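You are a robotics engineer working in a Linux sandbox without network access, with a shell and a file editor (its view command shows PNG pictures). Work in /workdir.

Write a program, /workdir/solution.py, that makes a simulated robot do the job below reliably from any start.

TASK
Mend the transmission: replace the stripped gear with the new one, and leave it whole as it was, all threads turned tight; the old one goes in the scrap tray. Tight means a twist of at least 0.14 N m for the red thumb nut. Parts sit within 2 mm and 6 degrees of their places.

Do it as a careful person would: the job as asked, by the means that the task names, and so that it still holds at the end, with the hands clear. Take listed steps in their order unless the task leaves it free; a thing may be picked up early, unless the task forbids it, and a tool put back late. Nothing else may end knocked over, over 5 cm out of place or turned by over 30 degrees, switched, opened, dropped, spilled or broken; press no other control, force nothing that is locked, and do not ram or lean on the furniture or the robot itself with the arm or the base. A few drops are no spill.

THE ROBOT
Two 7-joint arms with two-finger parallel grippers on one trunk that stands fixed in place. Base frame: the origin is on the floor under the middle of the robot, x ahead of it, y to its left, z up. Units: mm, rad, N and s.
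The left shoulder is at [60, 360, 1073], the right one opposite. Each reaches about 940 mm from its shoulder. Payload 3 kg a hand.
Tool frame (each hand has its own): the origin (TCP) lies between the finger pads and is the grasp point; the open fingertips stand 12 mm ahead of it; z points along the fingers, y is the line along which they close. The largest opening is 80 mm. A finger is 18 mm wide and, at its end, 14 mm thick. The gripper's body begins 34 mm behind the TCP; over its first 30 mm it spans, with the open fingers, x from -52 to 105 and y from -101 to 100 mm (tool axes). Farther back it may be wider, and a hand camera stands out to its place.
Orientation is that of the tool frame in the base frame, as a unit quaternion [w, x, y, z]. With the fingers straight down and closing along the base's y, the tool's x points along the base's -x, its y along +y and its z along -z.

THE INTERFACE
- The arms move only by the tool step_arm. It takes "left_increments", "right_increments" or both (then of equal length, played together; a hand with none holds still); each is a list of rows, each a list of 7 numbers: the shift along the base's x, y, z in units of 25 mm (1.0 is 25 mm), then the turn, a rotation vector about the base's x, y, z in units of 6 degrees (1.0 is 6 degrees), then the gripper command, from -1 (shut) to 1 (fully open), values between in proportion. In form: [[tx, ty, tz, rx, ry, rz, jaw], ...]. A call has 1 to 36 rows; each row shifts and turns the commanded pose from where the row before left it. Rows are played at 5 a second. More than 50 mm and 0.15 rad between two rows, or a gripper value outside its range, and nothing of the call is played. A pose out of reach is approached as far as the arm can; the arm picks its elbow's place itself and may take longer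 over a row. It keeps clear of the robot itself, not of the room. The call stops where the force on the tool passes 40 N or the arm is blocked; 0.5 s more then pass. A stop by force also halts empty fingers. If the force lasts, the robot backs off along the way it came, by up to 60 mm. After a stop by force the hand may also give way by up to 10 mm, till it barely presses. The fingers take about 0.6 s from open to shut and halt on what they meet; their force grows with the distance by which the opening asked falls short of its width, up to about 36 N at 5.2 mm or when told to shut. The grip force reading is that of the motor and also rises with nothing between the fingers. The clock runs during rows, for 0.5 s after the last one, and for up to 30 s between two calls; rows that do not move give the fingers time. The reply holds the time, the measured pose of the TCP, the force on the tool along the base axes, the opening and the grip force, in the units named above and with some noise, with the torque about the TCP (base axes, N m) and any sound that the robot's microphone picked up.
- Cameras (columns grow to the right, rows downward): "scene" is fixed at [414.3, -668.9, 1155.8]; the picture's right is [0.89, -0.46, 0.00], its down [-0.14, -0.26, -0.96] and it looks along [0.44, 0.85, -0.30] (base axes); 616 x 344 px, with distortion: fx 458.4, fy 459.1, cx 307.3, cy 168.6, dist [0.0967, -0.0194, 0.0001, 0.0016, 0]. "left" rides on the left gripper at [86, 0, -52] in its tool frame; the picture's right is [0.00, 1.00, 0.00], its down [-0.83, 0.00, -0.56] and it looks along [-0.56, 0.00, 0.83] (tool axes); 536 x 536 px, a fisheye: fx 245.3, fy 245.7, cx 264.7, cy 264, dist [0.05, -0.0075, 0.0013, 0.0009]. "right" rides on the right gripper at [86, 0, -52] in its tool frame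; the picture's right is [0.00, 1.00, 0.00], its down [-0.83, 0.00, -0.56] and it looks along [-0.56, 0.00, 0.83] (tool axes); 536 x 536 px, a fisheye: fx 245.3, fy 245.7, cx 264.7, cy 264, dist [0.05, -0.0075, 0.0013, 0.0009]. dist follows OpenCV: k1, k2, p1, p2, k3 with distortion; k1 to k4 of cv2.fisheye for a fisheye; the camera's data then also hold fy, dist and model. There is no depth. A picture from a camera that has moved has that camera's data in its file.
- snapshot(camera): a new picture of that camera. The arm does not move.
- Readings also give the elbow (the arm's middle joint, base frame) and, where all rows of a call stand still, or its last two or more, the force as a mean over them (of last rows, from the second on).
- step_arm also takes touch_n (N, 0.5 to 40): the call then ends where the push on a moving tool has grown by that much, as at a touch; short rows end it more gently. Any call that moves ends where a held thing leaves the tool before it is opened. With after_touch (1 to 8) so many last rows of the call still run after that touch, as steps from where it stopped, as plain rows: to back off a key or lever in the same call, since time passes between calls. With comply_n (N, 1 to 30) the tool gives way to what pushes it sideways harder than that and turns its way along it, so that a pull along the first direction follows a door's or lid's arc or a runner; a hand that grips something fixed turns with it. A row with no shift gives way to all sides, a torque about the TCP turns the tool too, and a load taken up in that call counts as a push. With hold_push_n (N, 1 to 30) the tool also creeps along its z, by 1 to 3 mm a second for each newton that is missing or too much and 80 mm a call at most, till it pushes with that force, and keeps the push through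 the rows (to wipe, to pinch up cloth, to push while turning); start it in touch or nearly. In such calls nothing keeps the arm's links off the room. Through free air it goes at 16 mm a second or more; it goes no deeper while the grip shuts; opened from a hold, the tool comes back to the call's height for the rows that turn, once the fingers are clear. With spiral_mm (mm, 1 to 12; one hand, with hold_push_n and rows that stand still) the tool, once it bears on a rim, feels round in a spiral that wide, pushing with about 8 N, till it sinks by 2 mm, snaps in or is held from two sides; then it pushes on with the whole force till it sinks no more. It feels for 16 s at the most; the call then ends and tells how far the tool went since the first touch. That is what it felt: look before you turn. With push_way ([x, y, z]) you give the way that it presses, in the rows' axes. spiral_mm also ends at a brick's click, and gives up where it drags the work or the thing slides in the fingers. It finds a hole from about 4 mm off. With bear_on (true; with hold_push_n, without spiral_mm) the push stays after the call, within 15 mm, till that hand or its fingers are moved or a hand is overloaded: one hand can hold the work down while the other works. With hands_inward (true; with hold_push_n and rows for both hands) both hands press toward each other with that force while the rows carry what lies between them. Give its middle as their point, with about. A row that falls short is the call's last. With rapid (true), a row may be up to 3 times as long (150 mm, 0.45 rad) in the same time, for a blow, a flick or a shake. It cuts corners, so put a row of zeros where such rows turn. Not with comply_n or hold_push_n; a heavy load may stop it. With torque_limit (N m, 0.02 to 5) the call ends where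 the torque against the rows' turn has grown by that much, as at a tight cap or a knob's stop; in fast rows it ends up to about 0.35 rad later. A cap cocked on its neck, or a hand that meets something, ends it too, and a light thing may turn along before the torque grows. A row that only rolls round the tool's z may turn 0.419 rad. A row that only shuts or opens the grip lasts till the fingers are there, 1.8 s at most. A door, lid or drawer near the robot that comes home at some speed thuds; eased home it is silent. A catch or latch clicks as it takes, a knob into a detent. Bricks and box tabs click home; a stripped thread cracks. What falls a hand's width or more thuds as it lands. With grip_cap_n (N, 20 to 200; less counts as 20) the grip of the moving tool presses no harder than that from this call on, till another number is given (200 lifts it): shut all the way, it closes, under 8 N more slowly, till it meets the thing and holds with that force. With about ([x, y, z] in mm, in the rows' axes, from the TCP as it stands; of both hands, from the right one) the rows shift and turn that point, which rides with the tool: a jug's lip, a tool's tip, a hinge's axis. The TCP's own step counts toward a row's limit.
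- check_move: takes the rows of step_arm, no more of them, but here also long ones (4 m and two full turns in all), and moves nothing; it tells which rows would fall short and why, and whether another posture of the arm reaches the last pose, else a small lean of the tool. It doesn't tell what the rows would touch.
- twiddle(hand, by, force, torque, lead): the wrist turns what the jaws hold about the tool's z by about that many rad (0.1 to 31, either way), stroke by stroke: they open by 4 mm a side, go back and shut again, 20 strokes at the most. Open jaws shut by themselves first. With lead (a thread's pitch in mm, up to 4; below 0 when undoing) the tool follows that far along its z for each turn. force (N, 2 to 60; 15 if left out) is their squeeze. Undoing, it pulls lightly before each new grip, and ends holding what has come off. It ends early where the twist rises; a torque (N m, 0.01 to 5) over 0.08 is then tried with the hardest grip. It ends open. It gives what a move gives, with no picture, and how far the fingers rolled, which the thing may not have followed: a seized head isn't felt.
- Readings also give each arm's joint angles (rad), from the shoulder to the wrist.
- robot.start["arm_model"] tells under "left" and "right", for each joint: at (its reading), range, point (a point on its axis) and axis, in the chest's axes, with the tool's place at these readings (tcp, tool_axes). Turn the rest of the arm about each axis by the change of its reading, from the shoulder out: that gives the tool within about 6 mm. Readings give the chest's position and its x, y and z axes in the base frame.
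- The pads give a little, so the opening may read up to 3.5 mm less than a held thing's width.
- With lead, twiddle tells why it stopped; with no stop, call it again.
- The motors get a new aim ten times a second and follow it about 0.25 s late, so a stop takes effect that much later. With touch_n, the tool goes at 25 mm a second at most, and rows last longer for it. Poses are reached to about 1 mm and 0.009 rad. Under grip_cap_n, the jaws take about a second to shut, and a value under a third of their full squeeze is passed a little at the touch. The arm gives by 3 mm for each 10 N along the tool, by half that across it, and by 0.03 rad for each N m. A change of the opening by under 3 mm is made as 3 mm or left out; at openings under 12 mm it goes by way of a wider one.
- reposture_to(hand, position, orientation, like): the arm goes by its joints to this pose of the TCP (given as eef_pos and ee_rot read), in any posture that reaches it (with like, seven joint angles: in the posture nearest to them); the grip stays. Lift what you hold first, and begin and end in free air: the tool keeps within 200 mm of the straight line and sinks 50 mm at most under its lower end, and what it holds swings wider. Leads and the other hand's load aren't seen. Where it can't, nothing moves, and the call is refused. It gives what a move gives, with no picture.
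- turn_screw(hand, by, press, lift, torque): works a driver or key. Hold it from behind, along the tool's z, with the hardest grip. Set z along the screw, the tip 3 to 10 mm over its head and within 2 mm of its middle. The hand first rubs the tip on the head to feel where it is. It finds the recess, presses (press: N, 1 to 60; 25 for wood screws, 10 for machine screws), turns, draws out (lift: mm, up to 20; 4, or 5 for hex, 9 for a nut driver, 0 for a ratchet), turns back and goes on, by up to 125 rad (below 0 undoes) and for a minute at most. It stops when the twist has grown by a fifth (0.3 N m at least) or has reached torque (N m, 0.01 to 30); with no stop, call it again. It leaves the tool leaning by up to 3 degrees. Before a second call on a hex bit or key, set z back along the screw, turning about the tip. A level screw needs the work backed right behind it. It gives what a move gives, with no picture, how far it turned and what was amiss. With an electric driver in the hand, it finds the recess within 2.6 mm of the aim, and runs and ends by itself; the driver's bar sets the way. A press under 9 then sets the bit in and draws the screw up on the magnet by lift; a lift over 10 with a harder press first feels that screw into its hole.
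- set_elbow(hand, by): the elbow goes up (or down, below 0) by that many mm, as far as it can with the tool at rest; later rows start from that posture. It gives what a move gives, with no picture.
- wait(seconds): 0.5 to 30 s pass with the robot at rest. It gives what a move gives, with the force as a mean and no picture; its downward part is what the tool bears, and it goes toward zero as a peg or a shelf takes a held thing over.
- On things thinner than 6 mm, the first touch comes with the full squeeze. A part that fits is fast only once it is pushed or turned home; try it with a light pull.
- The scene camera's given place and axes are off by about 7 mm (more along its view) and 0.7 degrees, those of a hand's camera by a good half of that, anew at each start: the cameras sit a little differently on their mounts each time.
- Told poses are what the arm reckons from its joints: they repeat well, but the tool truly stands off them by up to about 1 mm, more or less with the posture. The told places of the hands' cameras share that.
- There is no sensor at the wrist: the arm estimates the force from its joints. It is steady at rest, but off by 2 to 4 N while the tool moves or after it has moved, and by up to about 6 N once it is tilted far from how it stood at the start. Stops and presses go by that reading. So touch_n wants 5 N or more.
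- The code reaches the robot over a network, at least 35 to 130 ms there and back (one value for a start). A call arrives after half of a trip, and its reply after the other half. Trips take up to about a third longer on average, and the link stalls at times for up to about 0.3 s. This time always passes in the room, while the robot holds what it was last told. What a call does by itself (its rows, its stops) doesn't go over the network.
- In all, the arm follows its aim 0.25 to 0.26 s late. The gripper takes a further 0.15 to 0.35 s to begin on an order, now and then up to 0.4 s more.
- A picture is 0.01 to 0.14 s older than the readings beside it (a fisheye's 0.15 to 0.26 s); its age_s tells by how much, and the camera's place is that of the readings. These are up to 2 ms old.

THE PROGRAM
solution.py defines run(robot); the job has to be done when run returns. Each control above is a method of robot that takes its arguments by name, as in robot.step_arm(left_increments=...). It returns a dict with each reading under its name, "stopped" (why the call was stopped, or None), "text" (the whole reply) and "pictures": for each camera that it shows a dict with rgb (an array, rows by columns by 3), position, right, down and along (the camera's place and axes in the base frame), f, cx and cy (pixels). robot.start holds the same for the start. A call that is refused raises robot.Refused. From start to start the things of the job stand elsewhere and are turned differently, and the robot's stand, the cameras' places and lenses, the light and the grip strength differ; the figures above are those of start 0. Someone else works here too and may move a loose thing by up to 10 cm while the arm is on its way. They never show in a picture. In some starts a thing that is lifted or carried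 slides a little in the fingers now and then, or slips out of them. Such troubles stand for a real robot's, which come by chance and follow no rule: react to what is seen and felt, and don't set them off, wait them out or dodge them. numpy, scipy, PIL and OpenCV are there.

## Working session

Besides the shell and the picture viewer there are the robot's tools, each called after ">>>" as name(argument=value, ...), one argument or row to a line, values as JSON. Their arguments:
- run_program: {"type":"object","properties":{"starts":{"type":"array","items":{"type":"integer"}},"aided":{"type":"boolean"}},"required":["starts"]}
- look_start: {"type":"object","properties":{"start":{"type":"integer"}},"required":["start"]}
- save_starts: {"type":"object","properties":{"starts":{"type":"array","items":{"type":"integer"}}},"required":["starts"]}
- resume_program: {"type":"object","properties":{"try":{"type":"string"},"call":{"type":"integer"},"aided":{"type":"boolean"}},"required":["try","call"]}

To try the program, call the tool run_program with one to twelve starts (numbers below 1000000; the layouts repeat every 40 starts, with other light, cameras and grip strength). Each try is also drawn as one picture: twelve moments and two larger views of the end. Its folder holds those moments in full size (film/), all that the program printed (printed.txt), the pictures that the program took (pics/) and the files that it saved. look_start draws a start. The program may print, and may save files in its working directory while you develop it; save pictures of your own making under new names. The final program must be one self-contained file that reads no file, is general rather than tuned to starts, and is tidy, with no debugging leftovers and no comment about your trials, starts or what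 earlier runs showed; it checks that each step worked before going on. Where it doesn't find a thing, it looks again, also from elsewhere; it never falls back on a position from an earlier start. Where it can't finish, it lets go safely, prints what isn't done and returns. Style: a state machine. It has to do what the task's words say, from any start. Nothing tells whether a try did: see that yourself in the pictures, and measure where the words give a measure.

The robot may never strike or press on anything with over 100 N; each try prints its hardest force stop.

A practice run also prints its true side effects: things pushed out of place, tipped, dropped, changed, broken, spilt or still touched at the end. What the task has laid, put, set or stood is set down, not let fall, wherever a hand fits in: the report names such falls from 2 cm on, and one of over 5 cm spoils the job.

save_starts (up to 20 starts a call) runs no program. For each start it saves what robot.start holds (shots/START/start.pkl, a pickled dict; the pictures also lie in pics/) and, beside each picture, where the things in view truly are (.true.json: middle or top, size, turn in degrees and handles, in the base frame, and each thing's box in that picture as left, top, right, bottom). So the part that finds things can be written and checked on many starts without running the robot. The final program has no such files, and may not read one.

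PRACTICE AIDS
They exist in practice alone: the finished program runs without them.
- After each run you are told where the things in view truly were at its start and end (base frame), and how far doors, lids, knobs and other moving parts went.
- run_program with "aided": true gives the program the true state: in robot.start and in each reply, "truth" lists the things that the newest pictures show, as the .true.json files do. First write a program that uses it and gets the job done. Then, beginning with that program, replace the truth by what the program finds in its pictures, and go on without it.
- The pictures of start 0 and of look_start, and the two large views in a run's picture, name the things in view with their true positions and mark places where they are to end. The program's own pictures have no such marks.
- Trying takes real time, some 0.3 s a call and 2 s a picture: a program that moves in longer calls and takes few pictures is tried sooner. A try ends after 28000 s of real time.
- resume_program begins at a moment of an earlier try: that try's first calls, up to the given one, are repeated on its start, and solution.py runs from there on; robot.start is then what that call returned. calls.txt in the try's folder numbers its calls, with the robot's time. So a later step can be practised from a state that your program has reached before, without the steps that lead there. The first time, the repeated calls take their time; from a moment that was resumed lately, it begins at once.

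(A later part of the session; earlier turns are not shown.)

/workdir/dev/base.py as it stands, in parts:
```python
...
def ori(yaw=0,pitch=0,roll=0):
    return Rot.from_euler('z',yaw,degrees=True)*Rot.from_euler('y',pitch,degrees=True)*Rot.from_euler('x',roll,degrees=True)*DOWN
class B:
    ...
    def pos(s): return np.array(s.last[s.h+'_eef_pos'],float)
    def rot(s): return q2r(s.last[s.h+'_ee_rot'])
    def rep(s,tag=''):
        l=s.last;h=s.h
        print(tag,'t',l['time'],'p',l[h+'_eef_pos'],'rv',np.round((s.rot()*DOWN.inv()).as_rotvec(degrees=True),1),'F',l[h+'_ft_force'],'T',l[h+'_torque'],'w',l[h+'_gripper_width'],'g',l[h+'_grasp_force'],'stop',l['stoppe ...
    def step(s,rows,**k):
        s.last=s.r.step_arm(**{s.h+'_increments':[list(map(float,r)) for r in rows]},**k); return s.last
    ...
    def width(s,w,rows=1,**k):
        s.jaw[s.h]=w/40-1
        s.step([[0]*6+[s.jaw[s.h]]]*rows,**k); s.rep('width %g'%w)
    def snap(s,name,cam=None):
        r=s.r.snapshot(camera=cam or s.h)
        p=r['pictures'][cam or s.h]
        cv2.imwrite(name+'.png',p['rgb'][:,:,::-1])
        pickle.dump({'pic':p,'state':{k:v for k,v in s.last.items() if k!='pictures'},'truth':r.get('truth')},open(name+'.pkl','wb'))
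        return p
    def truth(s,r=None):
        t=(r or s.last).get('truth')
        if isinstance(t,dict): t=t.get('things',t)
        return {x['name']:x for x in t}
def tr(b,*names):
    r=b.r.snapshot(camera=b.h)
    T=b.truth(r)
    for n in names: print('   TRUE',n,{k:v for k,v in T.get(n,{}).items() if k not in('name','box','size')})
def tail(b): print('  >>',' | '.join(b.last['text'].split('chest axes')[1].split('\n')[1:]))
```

>>> resume_program(
  try="runs/008_start2",
  call=85,
  aided=true,
)

```text
start 2: the program ran to its end; ended at 335 s after 54 calls; force stops 0; side effects: spur worn is still touched; picture: runs/009_start2/film.png
truly, at the start (base frame, mm): new gear middle [750.0, -230.0, 759.0], turned -90.0 degrees; pressure plate middle [735.0, -50.0, 828.0], turned -90.0 degrees; red thumb nut middle [735.0, -50.0, 841.0], turned -90.0 degrees; clear gear hood middle [735.0, -60.0, 828.0], turned -90.0 degrees; stripped gear middle [735.0, -50.0, 818.0], turned -90.0 degrees; spur scrap top [750.0, 145.0, 752.0], turned -90.0 degrees; scrap tray middle [750.0, 145.0, 760.0], turned -90.0 degrees; transmission middle [735.0, -48.0, 797.0], turned -90.0 degrees
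truly, at the end (base frame, mm): new gear middle [750.0, -230.0, 759.0], turned -90.0 degrees; pressure plate middle [634.0, 40.0, 754.0], turned -90.0 degrees; red thumb nut middle [635.0, -30.0, 755.0], turned 76.0 degrees; clear gear hood middle [675.0, -169.0, 774.0], turned -90.0 degrees; stripped gear middle [735.0, -50.0, 871.0], turned -89.0 degrees; spur scrap top [750.0, 145.0, 752.0], turned -90.0 degrees; transmission middle [735.0, -48.0, 797.0], turned -90.0 degrees; repair board middle [740.0, -50.0, 753.0], turned -90.0 degrees; scrap tray middle [750.0, 145.0, 760.0], turned -90.0 degrees; transmission leaflet middle [1072.0, -77.0, 873.0], turned -99.0 degrees
2] [2.1, 0.7, 1.6] 298.4
raw [0, 0.25, 0] [-0.1  0.1  0.1] [0.   0.16 0.32] [2.0, 0.7, 1.6] 299.2
raw [0, 0.25, 0] [-0.1  0.1  0.1] [0.   0.16 0.32] [2.1, 0.7, 1.6] 300.0
raw [0, 0.25, 0] [-0.1  0.1  0.1] [0.   0.16 0.32] [2.0, 0.7, 1.6] 300.8
raw [0, 0.25, 0] [-0.1  0.1  0.1] [0.   0.16 0.32] [2.1, 0.7, 1.7] 301.6
raw [0, 0.25, 0] [-0.1  0.2  0.1] [0.   0.16 0.32] [2.1, 0.7, 1.6] 302.4
raw [0, 0.25, 0] [0.5 1.  0.2] [0.   0.16 0.32] [1.8, 0.9, 1.9] 303.1
raw [0, -0.25, 0] [0.4 1.  0.1] [0.   0.16 0.32] [1.7, 0.8, 1.8] 303.9
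raw [0, -0.25, 0] [ 0.   0.1 -0.2] [0.   0.16 0.32] [1.2, 0.8, 1.6] 304.7
raw [0, -0.25, 0] [ 0.   0.1 -0.1] [0.   0.16 0.32] [1.2, 0.8, 1.6] 305.5
raw [0, -0.25, 0] [ 0.   0.1 -0.1] [0.   0.16 0.32] [1.2, 0.8, 1.7] 306.3
raw [0, -0.25, 0] [ 0.   0.1 -0.1] [0.   0.16 0.32] [1.2, 0.8, 1.6] 307.1
raw [0, -0.25, 0] [ 0.   0.1 -0.1] [0.   0.16 0.32] [1.2, 0.8, 1.6] 307.9
raw [0, 0, 20] [-0.5 -0.5 19.8] [0.   0.16 0.32] [1.0, 0.4, 2.6] 308.9
raw [0, 0, -20] [-0.3 -0.4  0.3] [0.   0.16 0.49] [-0.5, 0.8, 2.5] 309.9
raw [0, 0, 20] [-0.3 -0.3 20.7] [0.   0.16 0.32] [-1.0, 0.9, 0.9] 311.0
raw [0, 0, -20] [-0.2 -0.3  0.6] [0.   0.16 0.49] [0.5, -0.1, 1.9] 312.0
raw [0, 0, 20] [-0.4 -0.2 20.1] [0.   0.16 0.32] [-0.2, 0.1, 1.5] 313.0
raw [0, 0, -20] [-0.3 -0.3  0.8] [0.   0.16 0.49] [-0.7, 0.8, 3.1] 314.0
raw [0, 0, 20] [-0.3 -0.2 20.2] [0.   0.16 0.32] [-0.2, 1.3, 1.7] 315.0
raw [0, 0, -20] [-0.2 -0.2  0.2] [0.   0.16 0.49] [-0.8, 1.7, 3.1] 316.0
raw [0, 0, 20] [-0.4 -0.4 19.5] [0.   0.32 0.32] [0.2, -0.9, 0.8] 316.9
raw [0, 0, -20] [-0.4 -0.2  0.5] [0.   0.16 0.49] [0.1, 0.9, 2.3] 319.6
raw [0, 0, 20] [-0.3 -0.1 19.9] [0.   0.32 0.32] [0.6, -0.3, 0.6] 320.5
raw [0, 0, -20] [-0.3 -0.1  0.2] [0.   0.16 0.49] [0.8, -0.8, 0.9] 323.1
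raw [0, 0, 20] [-0.5 -0.1 20.1] [0.   0.32 0.32] [0.4, 1.4, 1.4] 324.1
raw [0, 0, -20] [-0.3  0.2  0.1] [0.   0.16 0.49] [-1.2, 1.6, 2.1] 326.7
raw [30, 0, 0] [29.   0.2 -0.4] [0.   0.16 0.32] [-0.2, 0.4, 1.3] 327.7
raw [-30, 0, 0] [-0.1 -0.4  0.4] [0.   0.16 0.32] [0.4, 1.3, 1.9] 328.7
raw [-30, 0, 0] [-30.2   0.1   0.4] [0.   0.16 0.32] [0.1, 0.8, 2.1] 329.7
raw [30, 0, 0] [-0.8 -0.7  0. ] [0.   0.16 0.49] [-1.1, 0.6, 1.3] 330.7
raw [30, 0, 0] [29.5  0.4  0. ] [-0.16  0.16  0.49] [0.2, -0.1, 2.5] 331.7
raw [-30, 0, 0] [-0.2 -0.2  0.2] [0.   0.16 0.32] [-0.1, 0.8, 2.0] 332.6
raw [-30, 0, 0] [-30.2  -0.9  -0.3] [0.   0.16 0.32] [-0.9, -0.4, 1.4] 333.6
raw [30, 0, 0] [-0.3 -0.6  0.4] [0.   0.16 0.49] [1.3, 1.8, 1.3] 334.6
```

```bash
cd /workdir/runs/009_start2; head -22 printed.txt | cut -c1-150
```

```text
move t 283.2 p [735.7, -49.9, 875.0] rv [ 0.1  0.1 90. ] F [0.3, 0.8, 0.9] T [-0.06, -0.09, -0.02] w 53.8 g 20.3 stop None snd None
raw [0, 0, 0] [ 0.   0.  -0.1] [0.   0.16 0.32] [0.5, 1.2, 0.8] 284.0
raw [0, 0, 0] [0. 0. 0.] [0.   0.16 0.32] [0.6, 1.3, 0.8] 285.8
raw [0.25, 0, 0] [0. 0. 0.] [0.   0.16 0.32] [0.6, 1.3, 0.8] 286.6
raw [0.25, 0, 0] [0. 0. 0.] [0.   0.16 0.32] [0.6, 1.3, 0.8] 287.4
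raw [0.25, 0, 0] [ 1.  -0.4  0. ] [0.   0.16 0.32] [1.2, 1.0, 0.6] 288.1
raw [0.25, 0, 0] [ 0.6 -0.1  0.1] [0.   0.16 0.32] [0.9, 0.7, 0.5] 288.9
raw [0.25, 0, 0] [ 0.6 -0.1  0.1] [0.   0.16 0.32] [0.9, 0.6, 0.5] 289.7
raw [0.25, 0, 0] [ 1.3 -0.5  0. ] [0.   0.16 0.32] [1.0, 0.5, 1.4] 290.5
raw [0.25, 0, 0] [ 1.1 -0.2  0.2] [0.   0.16 0.32] [1.2, 0.5, 1.5] 291.3
raw [0.25, 0, 0] [ 1.1 -0.2  0.2] [0.   0.16 0.32] [1.1, 0.6, 1.5] 292.1
raw [-0.25, 0, 0] [ 1.1 -0.2  0.2] [0.   0.16 0.32] [1.1, 0.6, 1.5] 292.9
raw [-0.25, 0, 0] [ 1.1 -0.2  0.2] [0.   0.16 0.32] [1.2, 0.6, 1.6] 293.7
raw [-0.25, 0, 0] [ 1.1 -0.2  0.2] [0.   0.16 0.32] [1.1, 0.6, 1.5] 294.5
raw [-0.25, 0, 0] [ 1.1 -0.2  0.2] [0.   0.16 0.32] [1.1, 0.6, 1.6] 295.2
raw [-0.25, 0, 0] [ 1.1 -0.2  0.2] [0.   0.16 0.32] [1.1, 0.6, 1.5] 296.0
raw [-0.25, 0, 0] [ 1.1 -0.2  0.2] [0.   0.16 0.32] [1.1, 0.6, 1.6] 296.8
raw [-0.25, 0, 0] [-0.1  0.2  0.1] [0.   0.16 0.49] [2.1, 0.7, 1.7] 297.6
raw [-0.25, 0, 0] [-0.1  0.1  0.1] [0.   0.16 0.32] [2.1, 0.7, 1.6] 298.4
raw [0, 0.25, 0] [-0.1  0.1  0.1] [0.   0.16 0.32] [2.0, 0.7, 1.6] 299.2
raw [0, 0.25, 0] [-0.1  0.1  0.1] [0.   0.16 0.32] [2.1, 0.7, 1.6] 300.0
raw [0, 0.25, 0] [-0.1  0.1  0.1] [0.   0.16 0.32] [2.0, 0.7, 1.6] 300.8
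```

```bash
cd /workdir; cat >> dev/base.py <<'E'
class C(B):
    """commanded-pose tracking"""
    def sync(s): s.cp=s.pos(); s.cr=s.rot()
    def go(s,p=None,R=None,jaw=None,v=30,w=0.12,hold=0,tag='',quiet=False,**k):
        if jaw is not None: s.jaw[s.h]=jaw
        p=s.cp if p is None else np.array(p,float); R=s.cr if R is None else R
        d=p-s.cp; rv=(R*s.cr.inv()).as_rotvec()
        n=max(1,int(np.ceil(max(np.linalg.norm(d)/v,np.linalg.norm(rv)/w))))
        rows=[[*(d/n/25),*(np.degrees(rv)/n/6),s.jaw[s.h]]]*n+[[0]*6+[s.jaw[s.h]]]*hold
        for i in range(0,len(rows),36):
            s.step(rows[i:i+36],**k)
            if s.last['stopped']: break
        if s.last['stopped'] and np.linalg.norm(d)>0:
            f=np.clip((s.pos()-s.cp)@d/(d@d),0,1); s.cp=s.cp+f*d; s.cr=Rot.from_rotvec(f*rv)*s.cr
        else: s.cp=p; s.cr=R
        if not quiet: s.rep(tag or 'go')
        return s.last
E
sed -i "s/'stop',l\['stopped'\]/'stop',(l['stopped'] or '')[:40]/" dev/base.py
cat > dev/e6.py <<'E'
def run(robot):
    b=C(robot)
    b.last=robot.wait(seconds=0.5); b.sync()
    b.jaw['right']=-1
    N=np.array([735,-50,841.])
    b.go([N[0],N[1],875],ori(90))
    b.go([N[0],N[1],835],ori(90),v=5)
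    for dx,dy,yaw in [(0,0,0),(1,0,0),(-1,0,0),(2,0,0),(-2,0,0),(0,1,0),(0,-1,0),(0,2,0),(0,-2,0),(0,0,3),(0,0,-3),(0,0,6),(0,0,-6),(0,0,12),(0,0,30),(0,0,60)]:
        b.go([N[0]+dx,N[1]+dy,834],ori(90+yaw),quiet=True)
        b.go([N[0]+dx,N[1]+dy,817],v=1,touch_n=6,tag=f'ins {dx} {dy} {yaw}')
        T=b.truth(); print('      ',[(T[n]['centre'],T[n]['yaw'],T[n]['tilt']) for n in ('stripped gear','transmission') if n in T], b.last.get('sound'))
        b.go([N[0]+dx,N[1]+dy,834],v=4,quiet=True)
    tr(b,'stripped gear','transmission')
E
cat dev/base.py dev/e6.py > solution.py
```

```text
(no output)
```

>>> resume_program(
  try="runs/008_start2",
  call=85,
  aided=true,
)

```text
start 2: the program ran to its end; ended at 365 s after 52 calls; force stops 0; side effects: spur worn is still touched; picture: runs/010_start2/film.png
truly, at the start (base frame, mm): new gear middle [750.0, -230.0, 759.0], turned -90.0 degrees; pressure plate middle [735.0, -50.0, 828.0], turned -90.0 degrees; red thumb nut middle [735.0, -50.0, 841.0], turned -90.0 degrees; clear gear hood middle [735.0, -60.0, 828.0], turned -90.0 degrees; stripped gear middle [735.0, -50.0, 818.0], turned -90.0 degrees; spur scrap top [750.0, 145.0, 752.0], turned -90.0 degrees; scrap tray middle [750.0, 145.0, 760.0], turned -90.0 degrees; transmission middle [735.0, -48.0, 797.0], turned -90.0 degrees
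truly, at the end (base frame, mm): new gear middle [750.0, -230.0, 759.0], turned -90.0 degrees; pressure plate middle [634.0, 40.0, 754.0], turned -90.0 degrees; red thumb nut middle [635.0, -30.0, 755.0], turned 76.0 degrees; clear gear hood middle [675.0, -169.0, 774.0], turned -90.0 degrees; stripped gear middle [736.0, -50.0, 830.0], turned -29.0 degrees; spur scrap top [750.0, 145.0, 752.0], turned -90.0 degrees; transmission middle [735.0, -48.0, 797.0], turned -90.0 degrees; repair board middle [740.0, -50.0, 753.0], turned -90.0 degrees; scrap tray middle [750.0, 145.0, 760.0], turned -90.0 degrees; transmission leaflet middle [1072.0, -77.0, 873.0], turned -99.0 degrees
 828.1] rv [-0.  -0.  90.2] F [-0.2, -1.1, 2.0] T [0.11, 0.09, 0.21] w 53.8 g 20.3 stop stopped in row 11 (right hand): the forc snd None
       [([736.0, -48.0, 824.0], -89.0, 2), ([735.0, -48.0, 797.0], -90.0, 0)] None
ins 0 -2 0 t 328.0 p [735.5, -52.1, 829.8] rv [-0.1 -0.1 90.2] F [0.6, -0.3, 2.2] T [0.0, 0.06, 0.01] w 53.8 g 20.5 stop stopped in row 9 (right hand): the force snd None
       [([735.0, -52.0, 826.0], -89.0, 3), ([735.0, -48.0, 797.0], -90.0, 0)] None
ins 0 0 3 t 333.0 p [735.0, -49.5, 823.0] rv [ 0.1 -0.1 93.2] F [-0.8, 1.8, 2.3] T [-0.03, 0.11, 0.14] w 53.8 g 20.4 stop stopped in row 13 (right hand): the forc snd None
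       [([735.0, -50.0, 819.0], -86.0, 3), ([735.0, -48.0, 797.0], -90.0, 0)] None
ins 0 0 -3 t 338.7 p [735.1, -49.9, 822.2] rv [ 0.1 -0.1 87.4] F [-0.4, 0.3, 3.1] T [-0.03, 0.09, 0.06] w 53.8 g 20.0 stop stopped in row 16 (right hand): the forc snd None
       [([735.0, -50.0, 818.0], -91.0, 0), ([735.0, -48.0, 797.0], -90.0, 0)] None
ins 0 0 6 t 343.5 p [735.3, -49.7, 827.2] rv [-0.  -0.  96.2] F [-1.5, 1.0, 2.2] T [-0.07, -0.11, 0.12] w 53.8 g 20.1 stop stopped in row 10 (right hand): the forc snd None
       [([735.0, -50.0, 823.0], -83.0, 0), ([735.0, -48.0, 797.0], -90.0, 0)] None
ins 0 0 -6 t 348.5 p [735.1, -49.6, 827.2] rv [ 0.1  0.  84.1] F [-0.1, -0.1, 2.5] T [0.03, 0.03, 0.2] w 53.8 g 20.7 stop stopped in row 12 (right hand): the forc snd None
       [([735.0, -50.0, 823.0], -95.0, 0), ([735.0, -48.0, 797.0], -90.0, 0)] None
ins 0 0 12 t 353.4 p [735.4, -49.6, 828.0] rv [ -0.  -0. 102.] F [-1.5, 1.5, 1.7] T [-0.06, -0.05, 0.08] w 53.8 g 21.1 stop stopped in row 10 (right hand): the forc snd None
       [([735.0, -50.0, 824.0], -77.0, 0), ([735.0, -48.0, 797.0], -90.0, 0)] None
ins 0 0 30 t 358.1 p [734.7, -49.6, 828.4] rv [3.0e-01 1.0e-01 1.2e+02] F [-1.2, -0.9, 1.2] T [0.1, -0.05, -0.08] w 53.8 g 20.4 stop stopped in row 10 (right hand): the forc snd None
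       [([735.0, -50.0, 824.0], -59.0, 1), ([735.0, -48.0, 797.0], -90.0, 0)] None
ins 0 0 60 t 363.4 p [735.7, -49.7, 827.6] rv [ -0.    0.3 150.1] F [-0.3, -0.7, 1.4] T [0.09, 0.22, 0.05] w 53.8 g 20.0 stop stopped in row 11 (right hand): the forc snd None
       [([736.0, -50.0, 823.0], -29.0, 1), ([735.0, -48.0, 797.0], -90.0, 0)] None
   TRUE stripped gear {'centre': [736.0, -50.0, 830.0], 'yaw': -29.0, 'tilt': 1, 'foot_top_z': [826.0, 834.0]}
   TRUE transmission {'centre': [735.0, -48.0, 797.0], 'yaw': -90.0, 'tilt': 0, 'foot_top_z': [748.0, 846.0]}
```

```bash
cd /workdir; cat $(ls -d runs/* | tail -1)/printed.txt | cut -c1-200
```

```text
go t 283.1 p [735.6, -50.0, 875.4] rv [ 0.1  0.3 90.1] F [0.8, 0.6, 1.0] T [-0.07, -0.02, 0.03] w 53.8 g 19.9 stop  snd None
go t 285.3 p [736.2, -49.7, 834.7] rv [ 0.1  0.3 90.1] F [-0.5, 1.6, 1.8] T [-0.22, -0.17, 0.01] w 53.8 g 19.5 stop  snd None
ins 0 0 0 t 290.1 p [735.5, -49.4, 822.4] rv [ 0.1  0.1 90.1] F [-0.7, 0.6, 1.3] T [-0.06, -0.17, -0.03] w 53.8 g 20.7 stop stopped in row 17 (right hand): the forc snd None
       [([735.0, -50.0, 818.0], -89.0, 0), ([735.0, -48.0, 797.0], -90.0, 0)] None
ins 1 0 0 t 294.7 p [736.4, -49.6, 827.9] rv [ 0.1  0.3 90.1] F [-1.2, 0.2, 1.6] T [-0.04, 0.04, 0.09] w 53.8 g 20.8 stop stopped in row 10 (right hand): the forc snd None
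       [([736.0, -50.0, 824.0], -89.0, 1), ([735.0, -48.0, 797.0], -90.0, 0)] None
ins -1 0 0 t 300.6 p [734.8, -49.7, 822.2] rv [-0.1 -0.1 90.2] F [0.6, 0.6, 2.9] T [-0.02, -0.05, 0.27] w 53.8 g 20.0 stop stopped in row 17 (right hand): the forc snd None
       [([735.0, -50.0, 818.0], -89.0, 0), ([735.0, -48.0, 797.0], -90.0, 0)] None
ins 2 0 0 t 305.0 p [737.9, -49.6, 829.3] rv [-0.1 -0.1 90.2] F [-0.4, -0.7, 2.6] T [-0.11, -0.2, 0.29] w 53.8 g 20.0 stop stopped in row 9 (right hand): the force snd None
       [([738.0, -50.0, 825.0], -89.0, 0), ([735.0, -48.0, 797.0], -90.0, 0)] None
ins -2 0 0 t 310.3 p [734.6, -49.4, 822.4] rv [-0.1 -0.1 90. ] F [1.0, 1.2, 3.3] T [-0.16, -0.16, 0.27] w 53.8 g 19.9 stop stopped in row 15 (right hand): the forc snd None
       [([734.0, -50.0, 818.0], -89.0, 0), ([735.0, -48.0, 797.0], -90.0, 0)] None
ins 0 1 0 t 314.9 p [735.4, -49.1, 827.8] rv [-0. -0. 90.] F [-2.0, -0.1, 2.1] T [-0.06, -0.19, 0.15] w 53.8 g 20.2 stop stopped in row 10 (right hand): the forc snd None
       [([735.0, -49.0, 823.0], -89.0, 0), ([735.0, -48.0, 797.0], -90.0, 0)] None
ins 0 -1 0 t 319.4 p [735.4, -49.6, 827.4] rv [-0.  -0.  90.2] F [-1.0, 0.9, 4.1] T [-0.07, -0.17, 0.16] w 53.8 g 20.5 stop stopped in row 10 (right hand): the forc snd None
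       [([735.0, -50.0, 823.0], -89.0, 2), ([735.0, -48.0, 797.0], -90.0, 0)] None
ins 0 2 0 t 323.9 p [735.8, -48.0, 828.1] rv [-0.  -0.  90.2] F [-0.2, -1.1, 2.0] T [0.11, 0.09, 0.21] w 53.8 g 20.3 stop stopped in row 11 (right hand): the forc snd None
       [([736.0, -48.0, 824.0], -89.0, 2), ([735.0, -48.0, 797.0], -90.0, 0)] None
ins 0 -2 0 t 328.0 p [735.5, -52.1, 829.8] rv [-0.1 -0.1 90.2] F [0.6, -0.3, 2.2] T [0.0, 0.06, 0.01] w 53.8 g 20.5 stop stopped in row 9 (right hand): the force snd None
       [([735.0, -52.0, 826.0], -89.0, 3), ([735.0, -48.0, 797.0], -90.0, 0)] None
ins 0 0 3 t 333.0 p [735.0, -49.5, 823.0] rv [ 0.1 -0.1 93.2] F [-0.8, 1.8, 2.3] T [-0.03, 0.11, 0.14] w 53.8 g 20.4 stop stopped in row 13 (right hand): the forc snd None
       [([735.0, -50.0, 819.0], -86.0, 3), ([735.0, -48.0, 797.0], -90.0, 0)] None
ins 0 0 -3 t 338.7 p [735.1, -49.9, 822.2] rv [ 0.1 -0.1 87.4] F [-0.4, 0.3, 3.1] T [-0.03, 0.09, 0.06] w 53.8 g 20.0 stop stopped in row 16 (right hand): the forc snd None
       [([735.0, -50.0, 818.0], -91.0, 0), ([735.0, -48.0, 797.0], -90.0, 0)] None
ins 0 0 6 t 343.5 p [735.3, -49.7, 827.2] rv [-0.  -0.  96.2] F [-1.5, 1.0, 2.2] T [-0.07, -0.11, 0.12] w 53.8 g 20.1 stop stopped in row 10 (right hand): the forc snd None
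       [([735.0, -50.0, 823.0], -83.0, 0), ([735.0, -48.0, 797.0], -90.0, 0)] None
ins 0 0 -6 t 348.5 p [735.1, -49.6, 827.2] rv [ 0.1  0.  84.1] F [-0.1, -0.1, 2.5] T [0.03, 0.03, 0.2] w 53.8 g 20.7 stop stopped in row 12 (right hand): the forc snd None
       [([735.0, -50.0, 823.0], -95.0, 0), ([735.0, -48.0, 797.0], -90.0, 0)] None
ins 0 0 12 t 353.4 p [735.4, -49.6, 828.0] rv [ -0.  -0. 102.] F [-1.5, 1.5, 1.7] T [-0.06, -0.05, 0.08] w 53.8 g 21.1 stop stopped in row 10 (right hand): the forc snd None
       [([735.0, -50.0, 824.0], -77.0, 0), ([735.0, -48.0, 797.0], -90.0, 0)] None
ins 0 0 30 t 358.1 p [734.7, -49.6, 828.4] rv [3.0e-01 1.0e-01 1.2e+02] F [-1.2, -0.9, 1.2] T [0.1, -0.05, -0.08] w 53.8 g 20.4 stop stopped in row 10 (right hand): the forc snd None
       [([735.0, -50.0, 824.0], -59.0, 1), ([735.0, -48.0, 797.0], -90.0, 0)] None
ins 0 0 60 t 363.4 p [735.7, -49.7, 827.6] rv [ -0.    0.3 150.1] F [-0.3, -0.7, 1.4] T [0.09, 0.22, 0.05] w 53.8 g 20.0 stop stopped in row 11 (right hand): the forc snd None
       [([736.0, -50.0, 823.0], -29.0, 1), ([735.0, -48.0, 797.0], -90.0, 0)] None
   TRUE stripped gear {'centre': [736.0, -50.0, 830.0], 'yaw': -29.0, 'tilt': 1, 'foot_top_z': [826.0, 834.0]}
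   TRUE transmission {'centre': [735.0, -48.0, 797.0], 'yaw': -90.0, 'tilt': 0, 'foot_top_z': [748.0, 846.0]}
```

```bash
cd /workdir; cat > dev/e7.py <<'E'
def run(robot):
    b=C(robot)
    b.last=robot.wait(seconds=0.5); b.sync()
    b.jaw['right']=-1
    N=np.array([735,-50,841.])
    b.go([N[0],N[1],875],ori(90))
    b.go([N[0],N[1],835],ori(90),v=5)
    def T():
        T=b.truth(); print('      ',[(T[n]['centre'],T[n]['yaw'],T[n]['tilt']) for n in ('stripped gear','transmission') if n in T])
    for dx,dy,yaw in [(1.5,0,0),(0,1.5,0),(0,-2,0),(-2,1,2),(1,1,-3),(0,0,7)]:
        b.go([N[0]+dx,N[1]+dy,834],ori(90+yaw),quiet=True)
        b.go([N[0]+dx,N[1]+dy,817],v=1,touch_n=6,tag=f'ins {dx} {dy} {yaw}'); T()
        b.step([[0]*6+[-1]]*2,hold_push_n=8,spiral_mm=3); b.rep('spiral'); tail(b); T()
        b.sync()
        b.go(b.cp+[0,0,12],v=4)
    tr(b,'stripped gear','transmission')
E
cat dev/base.py dev/e7.py > solution.py
```

```text
(no output)
```

>>> resume_program(
  try="runs/008_start2",
  call=85,
  aided=true,
)

```text
start 2: the program ran to its end; ended at 335 s after 28 calls; force stops 0; side effects: spur worn is still touched; picture: runs/011_start2/film.png
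truly, at the start (base frame, mm): new gear middle [750.0, -230.0, 759.0], turned -90.0 degrees; pressure plate middle [735.0, -50.0, 828.0], turned -90.0 degrees; red thumb nut middle [735.0, -50.0, 841.0], turned -90.0 degrees; clear gear hood middle [735.0, -60.0, 828.0], turned -90.0 degrees; stripped gear middle [735.0, -50.0, 818.0], turned -90.0 degrees; spur scrap top [750.0, 145.0, 752.0], turned -90.0 degrees; scrap tray middle [750.0, 145.0, 760.0], turned -90.0 degrees; transmission middle [735.0, -48.0, 797.0], turned -90.0 degrees
truly, at the end (base frame, mm): new gear middle [750.0, -230.0, 759.0], turned -90.0 degrees; pressure plate middle [634.0, 40.0, 754.0], turned -90.0 degrees; red thumb nut middle [635.0, -30.0, 755.0], turned 76.0 degrees; clear gear hood middle [675.0, -169.0, 774.0], turned -90.0 degrees; stripped gear middle [733.0, -51.0, 835.0], turned -83.0 degrees; spur scrap top [750.0, 145.0, 752.0], turned -90.0 degrees; transmission middle [733.0, -49.0, 797.0], turned -90.0 degrees; repair board middle [740.0, -50.0, 753.0], turned -90.0 degrees; scrap tray middle [750.0, 145.0, 760.0], turned -90.0 degrees; transmission leaflet middle [1072.0, -77.0, 873.0], turned -99.0 degrees
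top  snd None
ins -2 1 2 t 313.6 p [734.2, -49.0, 827.1] rv [-0.3 -0.1 91.9] F [1.5, -1.2, 1.4] T [-0.05, -0.03, 0.01] w 53.8 g 20.3 stop stopped in row 12 (right hand): the forc snd None
       [([734.0, -50.0, 823.0], -87.0, 0), ([735.0, -48.0, 797.0], -90.0, 0)]
spiral t 316.0 p [735.0, -49.2, 821.9] rv [-0.3 -0.1 91.9] F [-0.2, -0.2, 2.7] T [-0.1, -0.13, 0.03] w 53.8 g 20.5 stop stopped in row 2 (right hand): it sank a snd None
  >> stopped in row 2 (right hand): it sank and bears again, or is held from two sides; the commanded pose is now the measured one
       [([735.0, -50.0, 818.0], -87.0, 0), ([735.0, -48.0, 797.0], -90.0, 0)]
go t 317.2 p [734.8, -48.8, 833.7] rv [-0.3 -0.1 91.9] F [0.0, -1.4, 1.9] T [0.16, -0.16, -0.1] w 53.8 g 21.1 stop  snd None
ins 1 1 -3 t 320.9 p [736.0, -48.7, 827.6] rv [-0.3  0.  87.2] F [-0.1, 0.4, 2.1] T [-0.02, 0.09, 0.11] w 53.8 g 20.2 stop stopped in row 11 (right hand): the forc snd None
       [([736.0, -49.0, 824.0], -92.0, 0), ([735.0, -48.0, 797.0], -90.0, 0)]
spiral t 323.6 p [735.3, -49.3, 821.7] rv [-0.4 -0.1 87.2] F [-0.3, 0.8, 1.7] T [0.03, -0.06, 0.08] w 53.8 g 20.7 stop stopped in row 2 (right hand): it sank a snd None
  >> stopped in row 2 (right hand): it sank and bears again, or is held from two sides; the commanded pose is now the measured one
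       [([735.0, -50.0, 818.0], -92.0, 0), ([735.0, -48.0, 797.0], -90.0, 0)]
go t 324.8 p [735.2, -49.7, 833.3] rv [-0.3 -0.3 87.2] F [-0.7, 0.1, 1.6] T [0.02, -0.2, -0.09] w 53.8 g 20.7 stop  snd None
ins 0 0 7 t 328.7 p [734.8, -49.3, 826.8] rv [-0.  -0.1 96.7] F [0.0, 0.5, 2.1] T [-0.14, -0.05, 0.11] w 53.8 g 20.8 stop stopped in row 12 (right hand): the forc snd None
       [([735.0, -50.0, 823.0], -82.0, 0), ([735.0, -48.0, 797.0], -90.0, 0)]
spiral t 333.8 p [732.6, -51.2, 826.8] rv [-0.4 -0.8 96.2] F [-2.1, -2.1, 2.1] T [-0.08, -0.07, 0.04] w 53.8 g 20.6 stop stopped in row 2 (right hand): it sank a snd None
  >> stopped in row 2 (right hand): it sank and bears again, or is held from two sides; the commanded pose is now the measured one
       [([733.0, -51.0, 823.0], -83.0, 2), ([733.0, -49.0, 797.0], -90.0, 0)]
go t 335.0 p [732.5, -50.6, 838.9] rv [-0.4 -0.9 96.2] F [1.1, 1.6, 1.2] T [-0.29, 0.19, -0.09] w 53.8 g 20.1 stop  snd None
   TRUE stripped gear {'centre': [732.0, -51.0, 835.0], 'yaw': -83.0, 'tilt': 2, 'foot_top_z': [830.0, 841.0]}
   TRUE transmission {'centre': [733.0, -49.0, 797.0], 'yaw': -90.0, 'tilt': 0, 'foot_top_z': [748.0, 846.0]}
```

```bash
cd /workdir; head -16 $(ls -d runs/* | tail -1)/printed.txt | cut -c1-300
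```

```text
go t 283.0 p [735.4, -49.9, 875.3] rv [ 0.1 -0.  90.1] F [0.4, 1.2, 0.9] T [-0.11, -0.05, -0.01] w 53.8 g 19.9 stop  snd None
go t 285.2 p [735.9, -49.9, 834.7] rv [ 0.3  0.1 90.5] F [-0.2, 1.5, 2.1] T [-0.19, -0.19, -0.02] w 53.8 g 20.2 stop  snd None
ins 1.5 0 0 t 288.5 p [737.8, -50.0, 829.3] rv [ 0.3  0.1 90.5] F [-0.3, 0.6, 2.7] T [-0.01, -0.1, 0.02] w 53.8 g 20.4 stop stopped in row 10 (right hand): the forc snd None
       [([738.0, -50.0, 825.0], -89.0, 1), ([735.0, -48.0, 797.0], -90.0, 0)]
spiral t 292.9 p [735.2, -49.5, 822.1] rv [-0.1 -0.3 90.2] F [-0.8, -0.2, 2.8] T [-0.03, -0.12, 0.07] w 53.8 g 20.9 stop stopped in row 2 (right hand): it sank a snd None
  >> stopped in row 2 (right hand): it sank and bears again, or is held from two sides; the commanded pose is now the measured one
       [([735.0, -50.0, 818.0], -89.0, 0), ([735.0, -48.0, 797.0], -90.0, 0)]
go t 294.0 p [735.3, -49.7, 834.0] rv [-0.1 -0.4 90.2] F [1.5, 1.3, 1.7] T [0.01, 0.01, -0.12] w 53.8 g 20.2 stop  snd None
ins 0 1.5 0 t 297.6 p [735.3, -48.8, 827.5] rv [-0.1 -0.3 90.2] F [1.1, 0.4, 1.9] T [0.05, 0.06, 0.06] w 53.8 g 20.5 stop stopped in row 11 (right hand): the forc snd None
       [([735.0, -49.0, 823.0], -89.0, 0), ([735.0, -48.0, 797.0], -90.0, 0)]
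spiral t 300.7 p [734.8, -48.9, 821.7] rv [-0.  -0.6 90.2] F [0.0, -0.6, 3.5] T [0.23, -0.06, 0.22] w 53.8 g 20.5 stop stopped in row 2 (right hand): it sank a snd None
  >> stopped in row 2 (right hand): it sank and bears again, or is held from two sides; the commanded pose is now the measured one
       [([735.0, -49.0, 818.0], -89.0, 0), ([735.0, -48.0, 797.0], -90.0, 0)]
go t 301.9 p [734.9, -49.1, 833.5] rv [ 0.1 -0.5 90.2] F [1.1, 0.1, 0.7] T [0.05, -0.05, -0.08] w 53.8 g 20.5 stop  snd None
ins 0 -2 0 t 305.2 p [735.3, -51.5, 829.3] rv [-0.1 -0.  90.2] F [-0.4, 0.3, 1.6] T [-0.05, -0.1, 0.08] w 53.8 g 20.2 stop stopped in row 10 (right hand): the forc snd None
       [([735.0, -52.0, 826.0], -89.0, 3), ([735.0, -48.0, 797.0], -90.0, 0)]
```

```bash
cd /workdir; cat > dev/e8.py <<'E'
def run(robot):
    b=C(robot)
    b.last=robot.wait(seconds=0.5); b.sync()
    b.jaw['right']=-1
    N=np.array([735,-50,841.])
    def T(*ns):
        T=b.truth(); print('      ',[(n,T[n]['centre'],T[n]['yaw'],T[n]['tilt']) for n in ns+('transmission',) if n in T])
    b.go([N[0],N[1],890],ori(36))
    b.go([735,135,870],ori(36,-20)); print(b.last['text'].count('out of reach'))
    b.go([735,135,790],ori(36,-20)); b.snap('f0')
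    b.go([735,135,755],v=1,touch_n=6); T('stripped gear'); b.snap('f1')
    b.width(66,rows=2); b.go([735,135,870]); tr(b,'stripped gear')
    b.go([735,-50,890],ori(60)); b.go([750,-230,890],ori(90),jaw=0.8); b.go([750,-230,830]); b.snap('f2')
    b.go([750,-230,790]); b.snap('f3')
    b.go([750,-230,764],v=5); b.snap('f4')
    b.width(0,rows=2); b.snap('f5'); T('new gear')
    b.go([750,-230,775],v=1.5); b.go([750,-230,800],v=5); b.snap('f6');  T('new gear')
    b.go([750,-230,875]); b.go([735,-50,875]); b.snap('f7'); b.go([735,-50,835],v=5); b.snap('f8')
    b.go([735,-50,817],v=1,touch_n=6); T('new gear')
    if b.pos()[2]>824.5:
        b.step([[0]*6+[-1]]*2,hold_push_n=8,spiral_mm=3); b.rep('spiral'); tail(b); T('new gear'); b.sync()
    b.width(66,rows=2); b.go([735,-50,890]); b.snap('f9')
    b.go([634.5,40,890],ori(0),jaw=0); b.go([634.5,40,800]); b.snap('f10'); b.go([634.5,40,764.5],v=5); b.snap('f11')
    b.width(0,rows=2); b.go([634.5,40,800],v=5); b.snap('f12'); b.go([634.5,40,875]); b.go([735,-50,875]); b.go([735,-50,867],v=4); b.snap('f13'); T('pressure plate')
    for dx,dy in [(0,0),(1,0),(-1,0),(0,1),(0,-1),(2,0),(-2,0),(0,2),(0,-2),(0,0)]:
        b.go([N[0]+dx,N[1]+dy,866],quiet=True)
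        b.go([N[0]+dx,N[1]+dy,835],v=1.5,touch_n=6,tag=f'ins {dx} {dy}'); T('pressure plate')
        b.go([N[0]+dx,N[1]+dy,866],v=4,quiet=True)
E
cat dev/base.py dev/e8.py > solution.py
```

```text
(no output)
```

>>> resume_program(
  try="runs/008_start2",
  call=85,
  aided=true,
)

```text
start 2: the program ran to its end; ended at 398 s after 74 calls; force stops 0; side effects: spur plate is still touched; picture: runs/012_start2/film.png
truly, at the start (base frame, mm): new gear middle [750.0, -230.0, 759.0], turned -90.0 degrees; pressure plate middle [735.0, -50.0, 828.0], turned -90.0 degrees; red thumb nut middle [735.0, -50.0, 841.0], turned -90.0 degrees; clear gear hood middle [735.0, -60.0, 828.0], turned -90.0 degrees; stripped gear middle [735.0, -50.0, 818.0], turned -90.0 degrees; spur scrap top [750.0, 145.0, 752.0], turned -90.0 degrees; scrap tray middle [750.0, 145.0, 760.0], turned -90.0 degrees; transmission middle [735.0, -48.0, 797.0], turned -90.0 degrees
truly, at the end (base frame, mm): new gear middle [734.0, -51.0, 818.0], turned -91.0 degrees; pressure plate middle [734.0, -50.0, 854.0], turned -90.0 degrees; red thumb nut middle [635.0, -30.0, 755.0], turned 76.0 degrees; clear gear hood middle [675.0, -169.0, 774.0], turned -90.0 degrees; stripped gear middle [736.0, 133.0, 756.0], turned -140.0 degrees; spur scrap top [749.0, 140.0, 752.0], turned -88.0 degrees; transmission middle [734.0, -49.0, 797.0], turned -91.0 degrees; repair board middle [740.0, -50.0, 753.0], turned -90.0 degrees; scrap tray middle [749.0, 140.0, 760.0], turned -88.0 degrees; transmission leaflet middle [1072.0, -77.0, 873.0], turned -99.0 degrees
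9] rv [ 0.1 -0.1  0.2] F [-0.7, 1.4, 1.1] T [0.03, -0.05, 0.18] w 17.2 g 20.3 stop stopped in row 21 (right hand): the forc snd None
       [('pressure plate', [735.0, -50.0, 828.0], -90.0, 0), ('transmission', [735.0, -48.0, 797.0], -90.0, 0)]
ins -1 0 t 356.6 p [734.2, -50.3, 859.1] rv [ 0.1 -0.1  0.2] F [0.5, 0.6, 1.7] T [-0.01, -0.19, 0.14] w 17.2 g 20.9 stop stopped in row 7 (right hand): the force snd None
       [('pressure plate', [734.0, -50.0, 848.0], -90.0, 4), ('transmission', [735.0, -48.0, 797.0], -90.0, 0)]
ins 0 1 t 363.2 p [735.1, -49.3, 838.9] rv [ 0.1 -0.1  0.2] F [0.0, -0.7, 1.6] T [0.16, -0.03, 0.06] w 17.2 g 20.1 stop stopped in row 21 (right hand): the forc snd None
       [('pressure plate', [734.0, -49.0, 828.0], -90.0, 0), ('transmission', [735.0, -48.0, 797.0], -90.0, 0)]
ins 0 -1 t 370.9 p [735.1, -50.6, 839.0] rv [ 0.1 -0.1  0.2] F [2.1, 2.0, 2.1] T [0.0, 0.06, 0.25] w 17.2 g 20.1 stop stopped in row 21 (right hand): the forc snd None
       [('pressure plate', [734.0, -50.0, 828.0], -90.0, 0), ('transmission', [735.0, -48.0, 797.0], -90.0, 0)]
ins 2 0 t 375.6 p [736.6, -49.8, 862.3] rv [ 0.1 -0.1  0.2] F [0.2, 0.3, 1.1] T [0.02, 0.0, 0.03] w 17.2 g 20.0 stop stopped in row 7 (right hand): the force snd None
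       [('pressure plate', [736.0, -49.0, 851.0], -90.0, 3), ('transmission', [734.0, -48.0, 797.0], -90.0, 0)]
ins -2 0 t 378.8 p [732.8, -50.2, 863.9] rv [ 0.1 -0.1  0.2] F [-0.5, -0.1, 2.0] T [0.01, -0.19, 0.06] w 17.2 g 20.1 stop stopped in row 5 (right hand): the force snd None
       [('pressure plate', [732.0, -50.0, 853.0], -90.0, 3), ('transmission', [735.0, -48.0, 797.0], -90.0, 0)]
ins 0 2 t 382.1 p [735.0, -47.8, 863.7] rv [ 0.1 -0.1  0.2] F [0.3, 1.1, 2.1] T [-0.06, -0.15, 0.04] w 17.2 g 19.8 stop stopped in row 6 (right hand): the force snd None
       [('pressure plate', [734.0, -47.0, 853.0], -90.0, 3), ('transmission', [735.0, -48.0, 797.0], -90.0, 0)]
ins 0 -2 t 388.7 p [735.0, -50.9, 839.0] rv [ 0.1 -0.2  0.2] F [2.1, 3.8, 2.2] T [-0.04, -0.2, 0.01] w 17.2 g 19.8 stop stopped in row 21 (right hand): the forc snd None
       [('pressure plate', [734.0, -51.0, 828.0], -90.0, 0), ('transmission', [734.0, -48.0, 797.0], -90.0, 0)]
ins 0 0 t 396.4 p [734.8, -50.6, 839.2] rv [ 0.1 -0.1  0.2] F [-0.6, -0.6, 1.9] T [0.22, -0.15, 0.06] w 17.2 g 20.1 stop stopped in row 21 (right hand): the forc snd None
       [('pressure plate', [734.0, -50.0, 828.0], -90.0, 0), ('transmission', [734.0, -49.0, 797.0], -91.0, 0)]
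```

```bash
cd /workdir; R=$(ls -d runs/* | tail -1); head -50 $R/printed.txt | cut -c1-170; cd $R; tail -1 calls.txt; python3 - <<'E'
import cv2,numpy as np
ims=[cv2.imread(f'f{i}.png') for i in (1,3,6,8,10,13)]
m=np.vstack([np.hstack(ims[:3]),np.hstack(ims[3:])]);m=(255*(m/255.)**0.8).astype(np.uint8)
cv2.imwrite('/workdir/m.png',m)
E
```

```text
go t 281.4 p [734.6, -50.0, 890.5] rv [ 0.1 -0.1 36.3] F [0.4, -1.1, 1.2] T [0.34, -0.08, -0.09] w 53.8 g 19.9 stop  snd None
go t 284.1 p [735.1, 134.7, 869.6] rv [  6.3 -19.3  36.1] F [0.9, 1.2, 1.8] T [-0.24, -0.1, -0.03] w 53.8 g 20.2 stop  snd None
0
go t 285.3 p [735.5, 134.0, 791.0] rv [  6.3 -19.6  36. ] F [-0.9, 0.6, 1.5] T [-0.17, -0.13, -0.21] w 53.8 g 20.7 stop  snd None
go t 292.0 p [735.8, 134.7, 765.8] rv [  6.3 -19.3  36.1] F [0.4, 0.2, 1.8] T [-0.19, -0.07, 0.03] w 53.8 g 20.4 stop stopped in row 30 (right hand): the forc snd None
       [('stripped gear', [737.0, 136.0, 762.0], -143.0, 13), ('transmission', [735.0, -48.0, 797.0], -90.0, 0)]
width 66 t 293.5 p [735.3, 134.0, 766.3] rv [  6.1 -19.3  36.1] F [-0.2, 0.4, 2.4] T [-0.18, -0.11, -0.08] w 65.7 g 0.0 stop  snd None
go t 295.7 p [734.7, 135.1, 869.8] rv [  6.3 -19.3  36.1] F [0.0, 0.9, 1.7] T [-0.13, -0.13, 0.03] w 65.7 g 0.0 stop  snd None
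   TRUE stripped gear {'centre': [736.0, 133.0, 756.0], 'yaw': -140.0, 'tilt': 0, 'foot_top_z': [752.0, 760.0]}
go t 298.0 p [735.2, -50.7, 889.7] rv [-0.1  0.2 60.3] F [1.1, -0.2, 1.3] T [0.02, 0.21, 0.06] w 65.7 g 0.0 stop  snd None
go t 299.9 p [749.7, -229.8, 889.8] rv [ 0.1 -0.1 90.8] F [-0.4, 0.9, 2.2] T [-0.1, 0.02, -0.01] w 71.6 g 0.1 stop  snd None
go t 300.9 p [749.8, -229.7, 830.1] rv [-0.  -0.  90.5] F [0.9, 0.2, 1.5] T [-0.03, 0.05, 0.16] w 71.6 g 0.2 stop  snd None
go t 302.0 p [750.3, -230.2, 790.4] rv [-0.  -0.  90.5] F [0.3, 0.0, 1.6] T [0.03, -0.01, 0.23] w 71.6 g 0.2 stop  snd None
go t 303.9 p [750.0, -230.1, 764.0] rv [-0.  -0.  90.5] F [-0.1, 0.4, 0.6] T [-0.02, 0.05, 0.12] w 71.6 g 0.0 stop  snd None
width 0 t 306.2 p [750.0, -230.3, 763.9] rv [-0.  -0.  90.5] F [-0.1, 0.4, 0.8] T [-0.02, 0.04, 0.12] w 53.8 g 20.9 stop  snd None
       [('new gear', [750.0, -230.0, 759.0], -90.0, 0), ('transmission', [735.0, -48.0, 797.0], -90.0, 0)]
go t 308.5 p [749.6, -230.5, 775.3] rv [-0.  -0.  90.5] F [0.1, 0.5, 1.2] T [-0.03, 0.11, 0.06] w 53.8 g 20.6 stop  snd None
go t 310.1 p [750.1, -229.9, 800.4] rv [-0.  -0.  90.5] F [-0.8, 0.7, 1.7] T [-0.09, -0.12, -0.05] w 53.8 g 20.5 stop  snd None
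       [('new gear', [750.0, -230.0, 796.0], -90.0, 0), ('transmission', [735.0, -48.0, 797.0], -90.0, 0)]
go t 311.4 p [749.6, -229.5, 875.6] rv [ 0.1  0.1 90.5] F [-0.7, 0.6, 0.7] T [-0.06, 0.02, -0.09] w 53.8 g 20.7 stop  snd None
go t 313.4 p [735.0, -50.7, 875.2] rv [-0.1  0.1 90.5] F [-1.0, -0.6, 0.6] T [-0.05, -0.16, 0.03] w 53.8 g 20.8 stop  snd None
go t 315.7 p [734.8, -50.0, 835.4] rv [-0.  -0.  90.5] F [0.4, 1.1, 1.1] T [-0.26, -0.04, 0.23] w 53.8 g 20.7 stop  snd None
go t 319.7 p [735.4, -49.9, 822.9] rv [-0.  -0.  90.5] F [-0.6, 0.2, 3.8] T [-0.16, -0.2, 0.1] w 53.8 g 20.3 stop stopped in row 16 (right hand): the forc snd None
       [('new gear', [735.0, -50.0, 818.0], -90.0, 0), ('transmission', [735.0, -48.0, 797.0], -90.0, 0)]
width 66 t 321.1 p [735.4, -49.9, 822.9] rv [-0.  -0.  90.5] F [-0.5, 0.3, 3.3] T [-0.15, -0.19, 0.11] w 65.7 g 0.0 stop  snd None
go t 322.2 p [735.4, -50.5, 890.2] rv [-0.  -0.  90.5] F [-0.2, 0.2, 1.1] T [-0.13, -0.15, -0.07] w 65.7 g 0.0 stop  snd None
go t 325.8 p [634.4, 39.5, 889.9] rv [ 0.1 -0.1  0. ] F [0.4, 0.3, 1.5] T [-0.13, 0.0, -0.06] w 39.6 g 0.1 stop  snd None
go t 327.1 p [634.8, 39.5, 799.6] rv [ 0.1 -0.1  0.2] F [0.5, -0.7, 1.2] T [0.05, 0.05, -0.01] w 39.6 g 0.1 stop  snd None
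go t 329.4 p [634.7, 39.8, 764.9] rv [ 0.1 -0.1  0.2] F [0.0, 0.0, 2.7] T [0.1, 0.07, 0.06] w 39.6 g 0.1 stop  snd None
width 0 t 331.9 p [634.6, 39.8, 765.0] rv [ 0.1 -0.1  0.2] F [-0.1, 0.0, 2.7] T [0.11, 0.07, 0.07] w 17.2 g 20.0 stop  snd None
go t 334.1 p [634.1, 39.5, 800.3] rv [ 0.1 -0.1  0.2] F [-0.8, 1.3, 1.5] T [-0.07, -0.01, -0.1] w 17.2 g 20.2 stop  snd None
go t 335.4 p [634.2, 39.6, 874.8] rv [ 0.1 -0.1  0.2] F [-0.7, 0.4, 1.5] T [-0.08, -0.12, 0.05] w 17.2 g 20.3 stop  snd None
go t 337.1 p [734.6, -50.2, 874.8] rv [ 0.1 -0.1  0.2] F [-0.2, -1.1, 1.3] T [0.03, 0.12, -0.08] w 17.2 g 19.8 stop  snd None
go t 338.1 p [734.5, -50.1, 867.3] rv [ 0.1 -0.1  0.2] F [0.2, -0.1, 1.6] T [0.03, 0.0, -0.03] w 17.2 g 20.3 stop  snd None
       [('pressure plate', [734.0, -50.0, 856.0], -90.0, 0), ('transmission', [735.0, -48.0, 797.0], -90.0, 0)]
ins 0 0 t 343.9 p [735.3, -49.8, 839.0] rv [ 0.1 -0.1  0.2] F [-0.5, 1.2, 3.4] T [-0.08, -0.04, -0.05] w 17.2 g 20.1 stop stopped in row 21 (right hand): the forc snd Non
       [('pressure plate', [734.0, -50.0, 828.0], -90.0, 0), ('transmission', [735.0, -48.0, 797.0], -90.0, 0)]
ins 1 0 t 351.9 p [736.2, -50.0, 838.9] rv [ 0.1 -0.1  0.2] F [-0.7, 1.4, 1.1] T [0.03, -0.05, 0.18] w 17.2 g 20.3 stop stopped in row 21 (right hand): the forc snd None
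       [('pressure plate', [735.0, -50.0, 828.0], -90.0, 0), ('transmission', [735.0, -48.0, 797.0], -90.0, 0)]
ins -1 0 t 356.6 p [734.2, -50.3, 859.1] rv [ 0.1 -0.1  0.2] F [0.5, 0.6, 1.7] T [-0.01, -0.19, 0.14] w 17.2 g 20.9 stop stopped in row 7 (right hand): the force snd None
       [('pressure plate', [734.0, -50.0, 848.0], -90.0, 4), ('transmission', [735.0, -48.0, 797.0], -90.0, 0)]
ins 0 1 t 363.2 p [735.1, -49.3, 838.9] rv [ 0.1 -0.1  0.2] F [0.0, -0.7, 1.6] T [0.16, -0.03, 0.06] w 17.2 g 20.1 stop stopped in row 21 (right hand): the forc snd None
       [('pressure plate', [734.0, -49.0, 828.0], -90.0, 0), ('transmission', [735.0, -48.0, 797.0], -90.0, 0)]
ins 0 -1 t 370.9 p [735.1, -50.6, 839.0] rv [ 0.1 -0.1  0.2] F [2.1, 2.0, 2.1] T [0.0, 0.06, 0.25] w 17.2 g 20.1 stop stopped in row 21 (right hand): the forc snd None
       [('pressure plate', [734.0, -50.0, 828.0], -90.0, 0), ('transmission', [735.0, -48.0, 797.0], -90.0, 0)]
ins 2 0 t 375.6 p [736.6, -49.8, 862.3] rv [ 0.1 -0.1  0.2] F [0.2, 0.3, 1.1] T [0.02, 0.0, 0.03] w 17.2 g 20.0 stop stopped in row 7 (right hand): the force snd None
       [('pressure plate', [736.0, -49.0, 851.0], -90.0, 3), ('transmission', [734.0, -48.0, 797.0], -90.0, 0)]
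ins -2 0 t 378.8 p [732.8, -50.2, 863.9] rv [ 0.1 -0.1  0.2] F [-0.5, -0.1, 2.0] T [0.01, -0.19, 0.06] w 17.2 g 20.1 stop stopped in row 5 (right hand): the force snd Non
       [('pressure plate', [732.0, -50.0, 853.0], -90.0, 3), ('transmission', [735.0, -48.0, 797.0], -90.0, 0)]
ins 0 2 t 382.1 p [735.0, -47.8, 863.7] rv [ 0.1 -0.1  0.2] F [0.3, 1.1, 2.1] T [-0.06, -0.15, 0.04] w 17.2 g 19.8 stop stopped in row 6 (right hand): the force snd None
159 398.4 s step_arm
```

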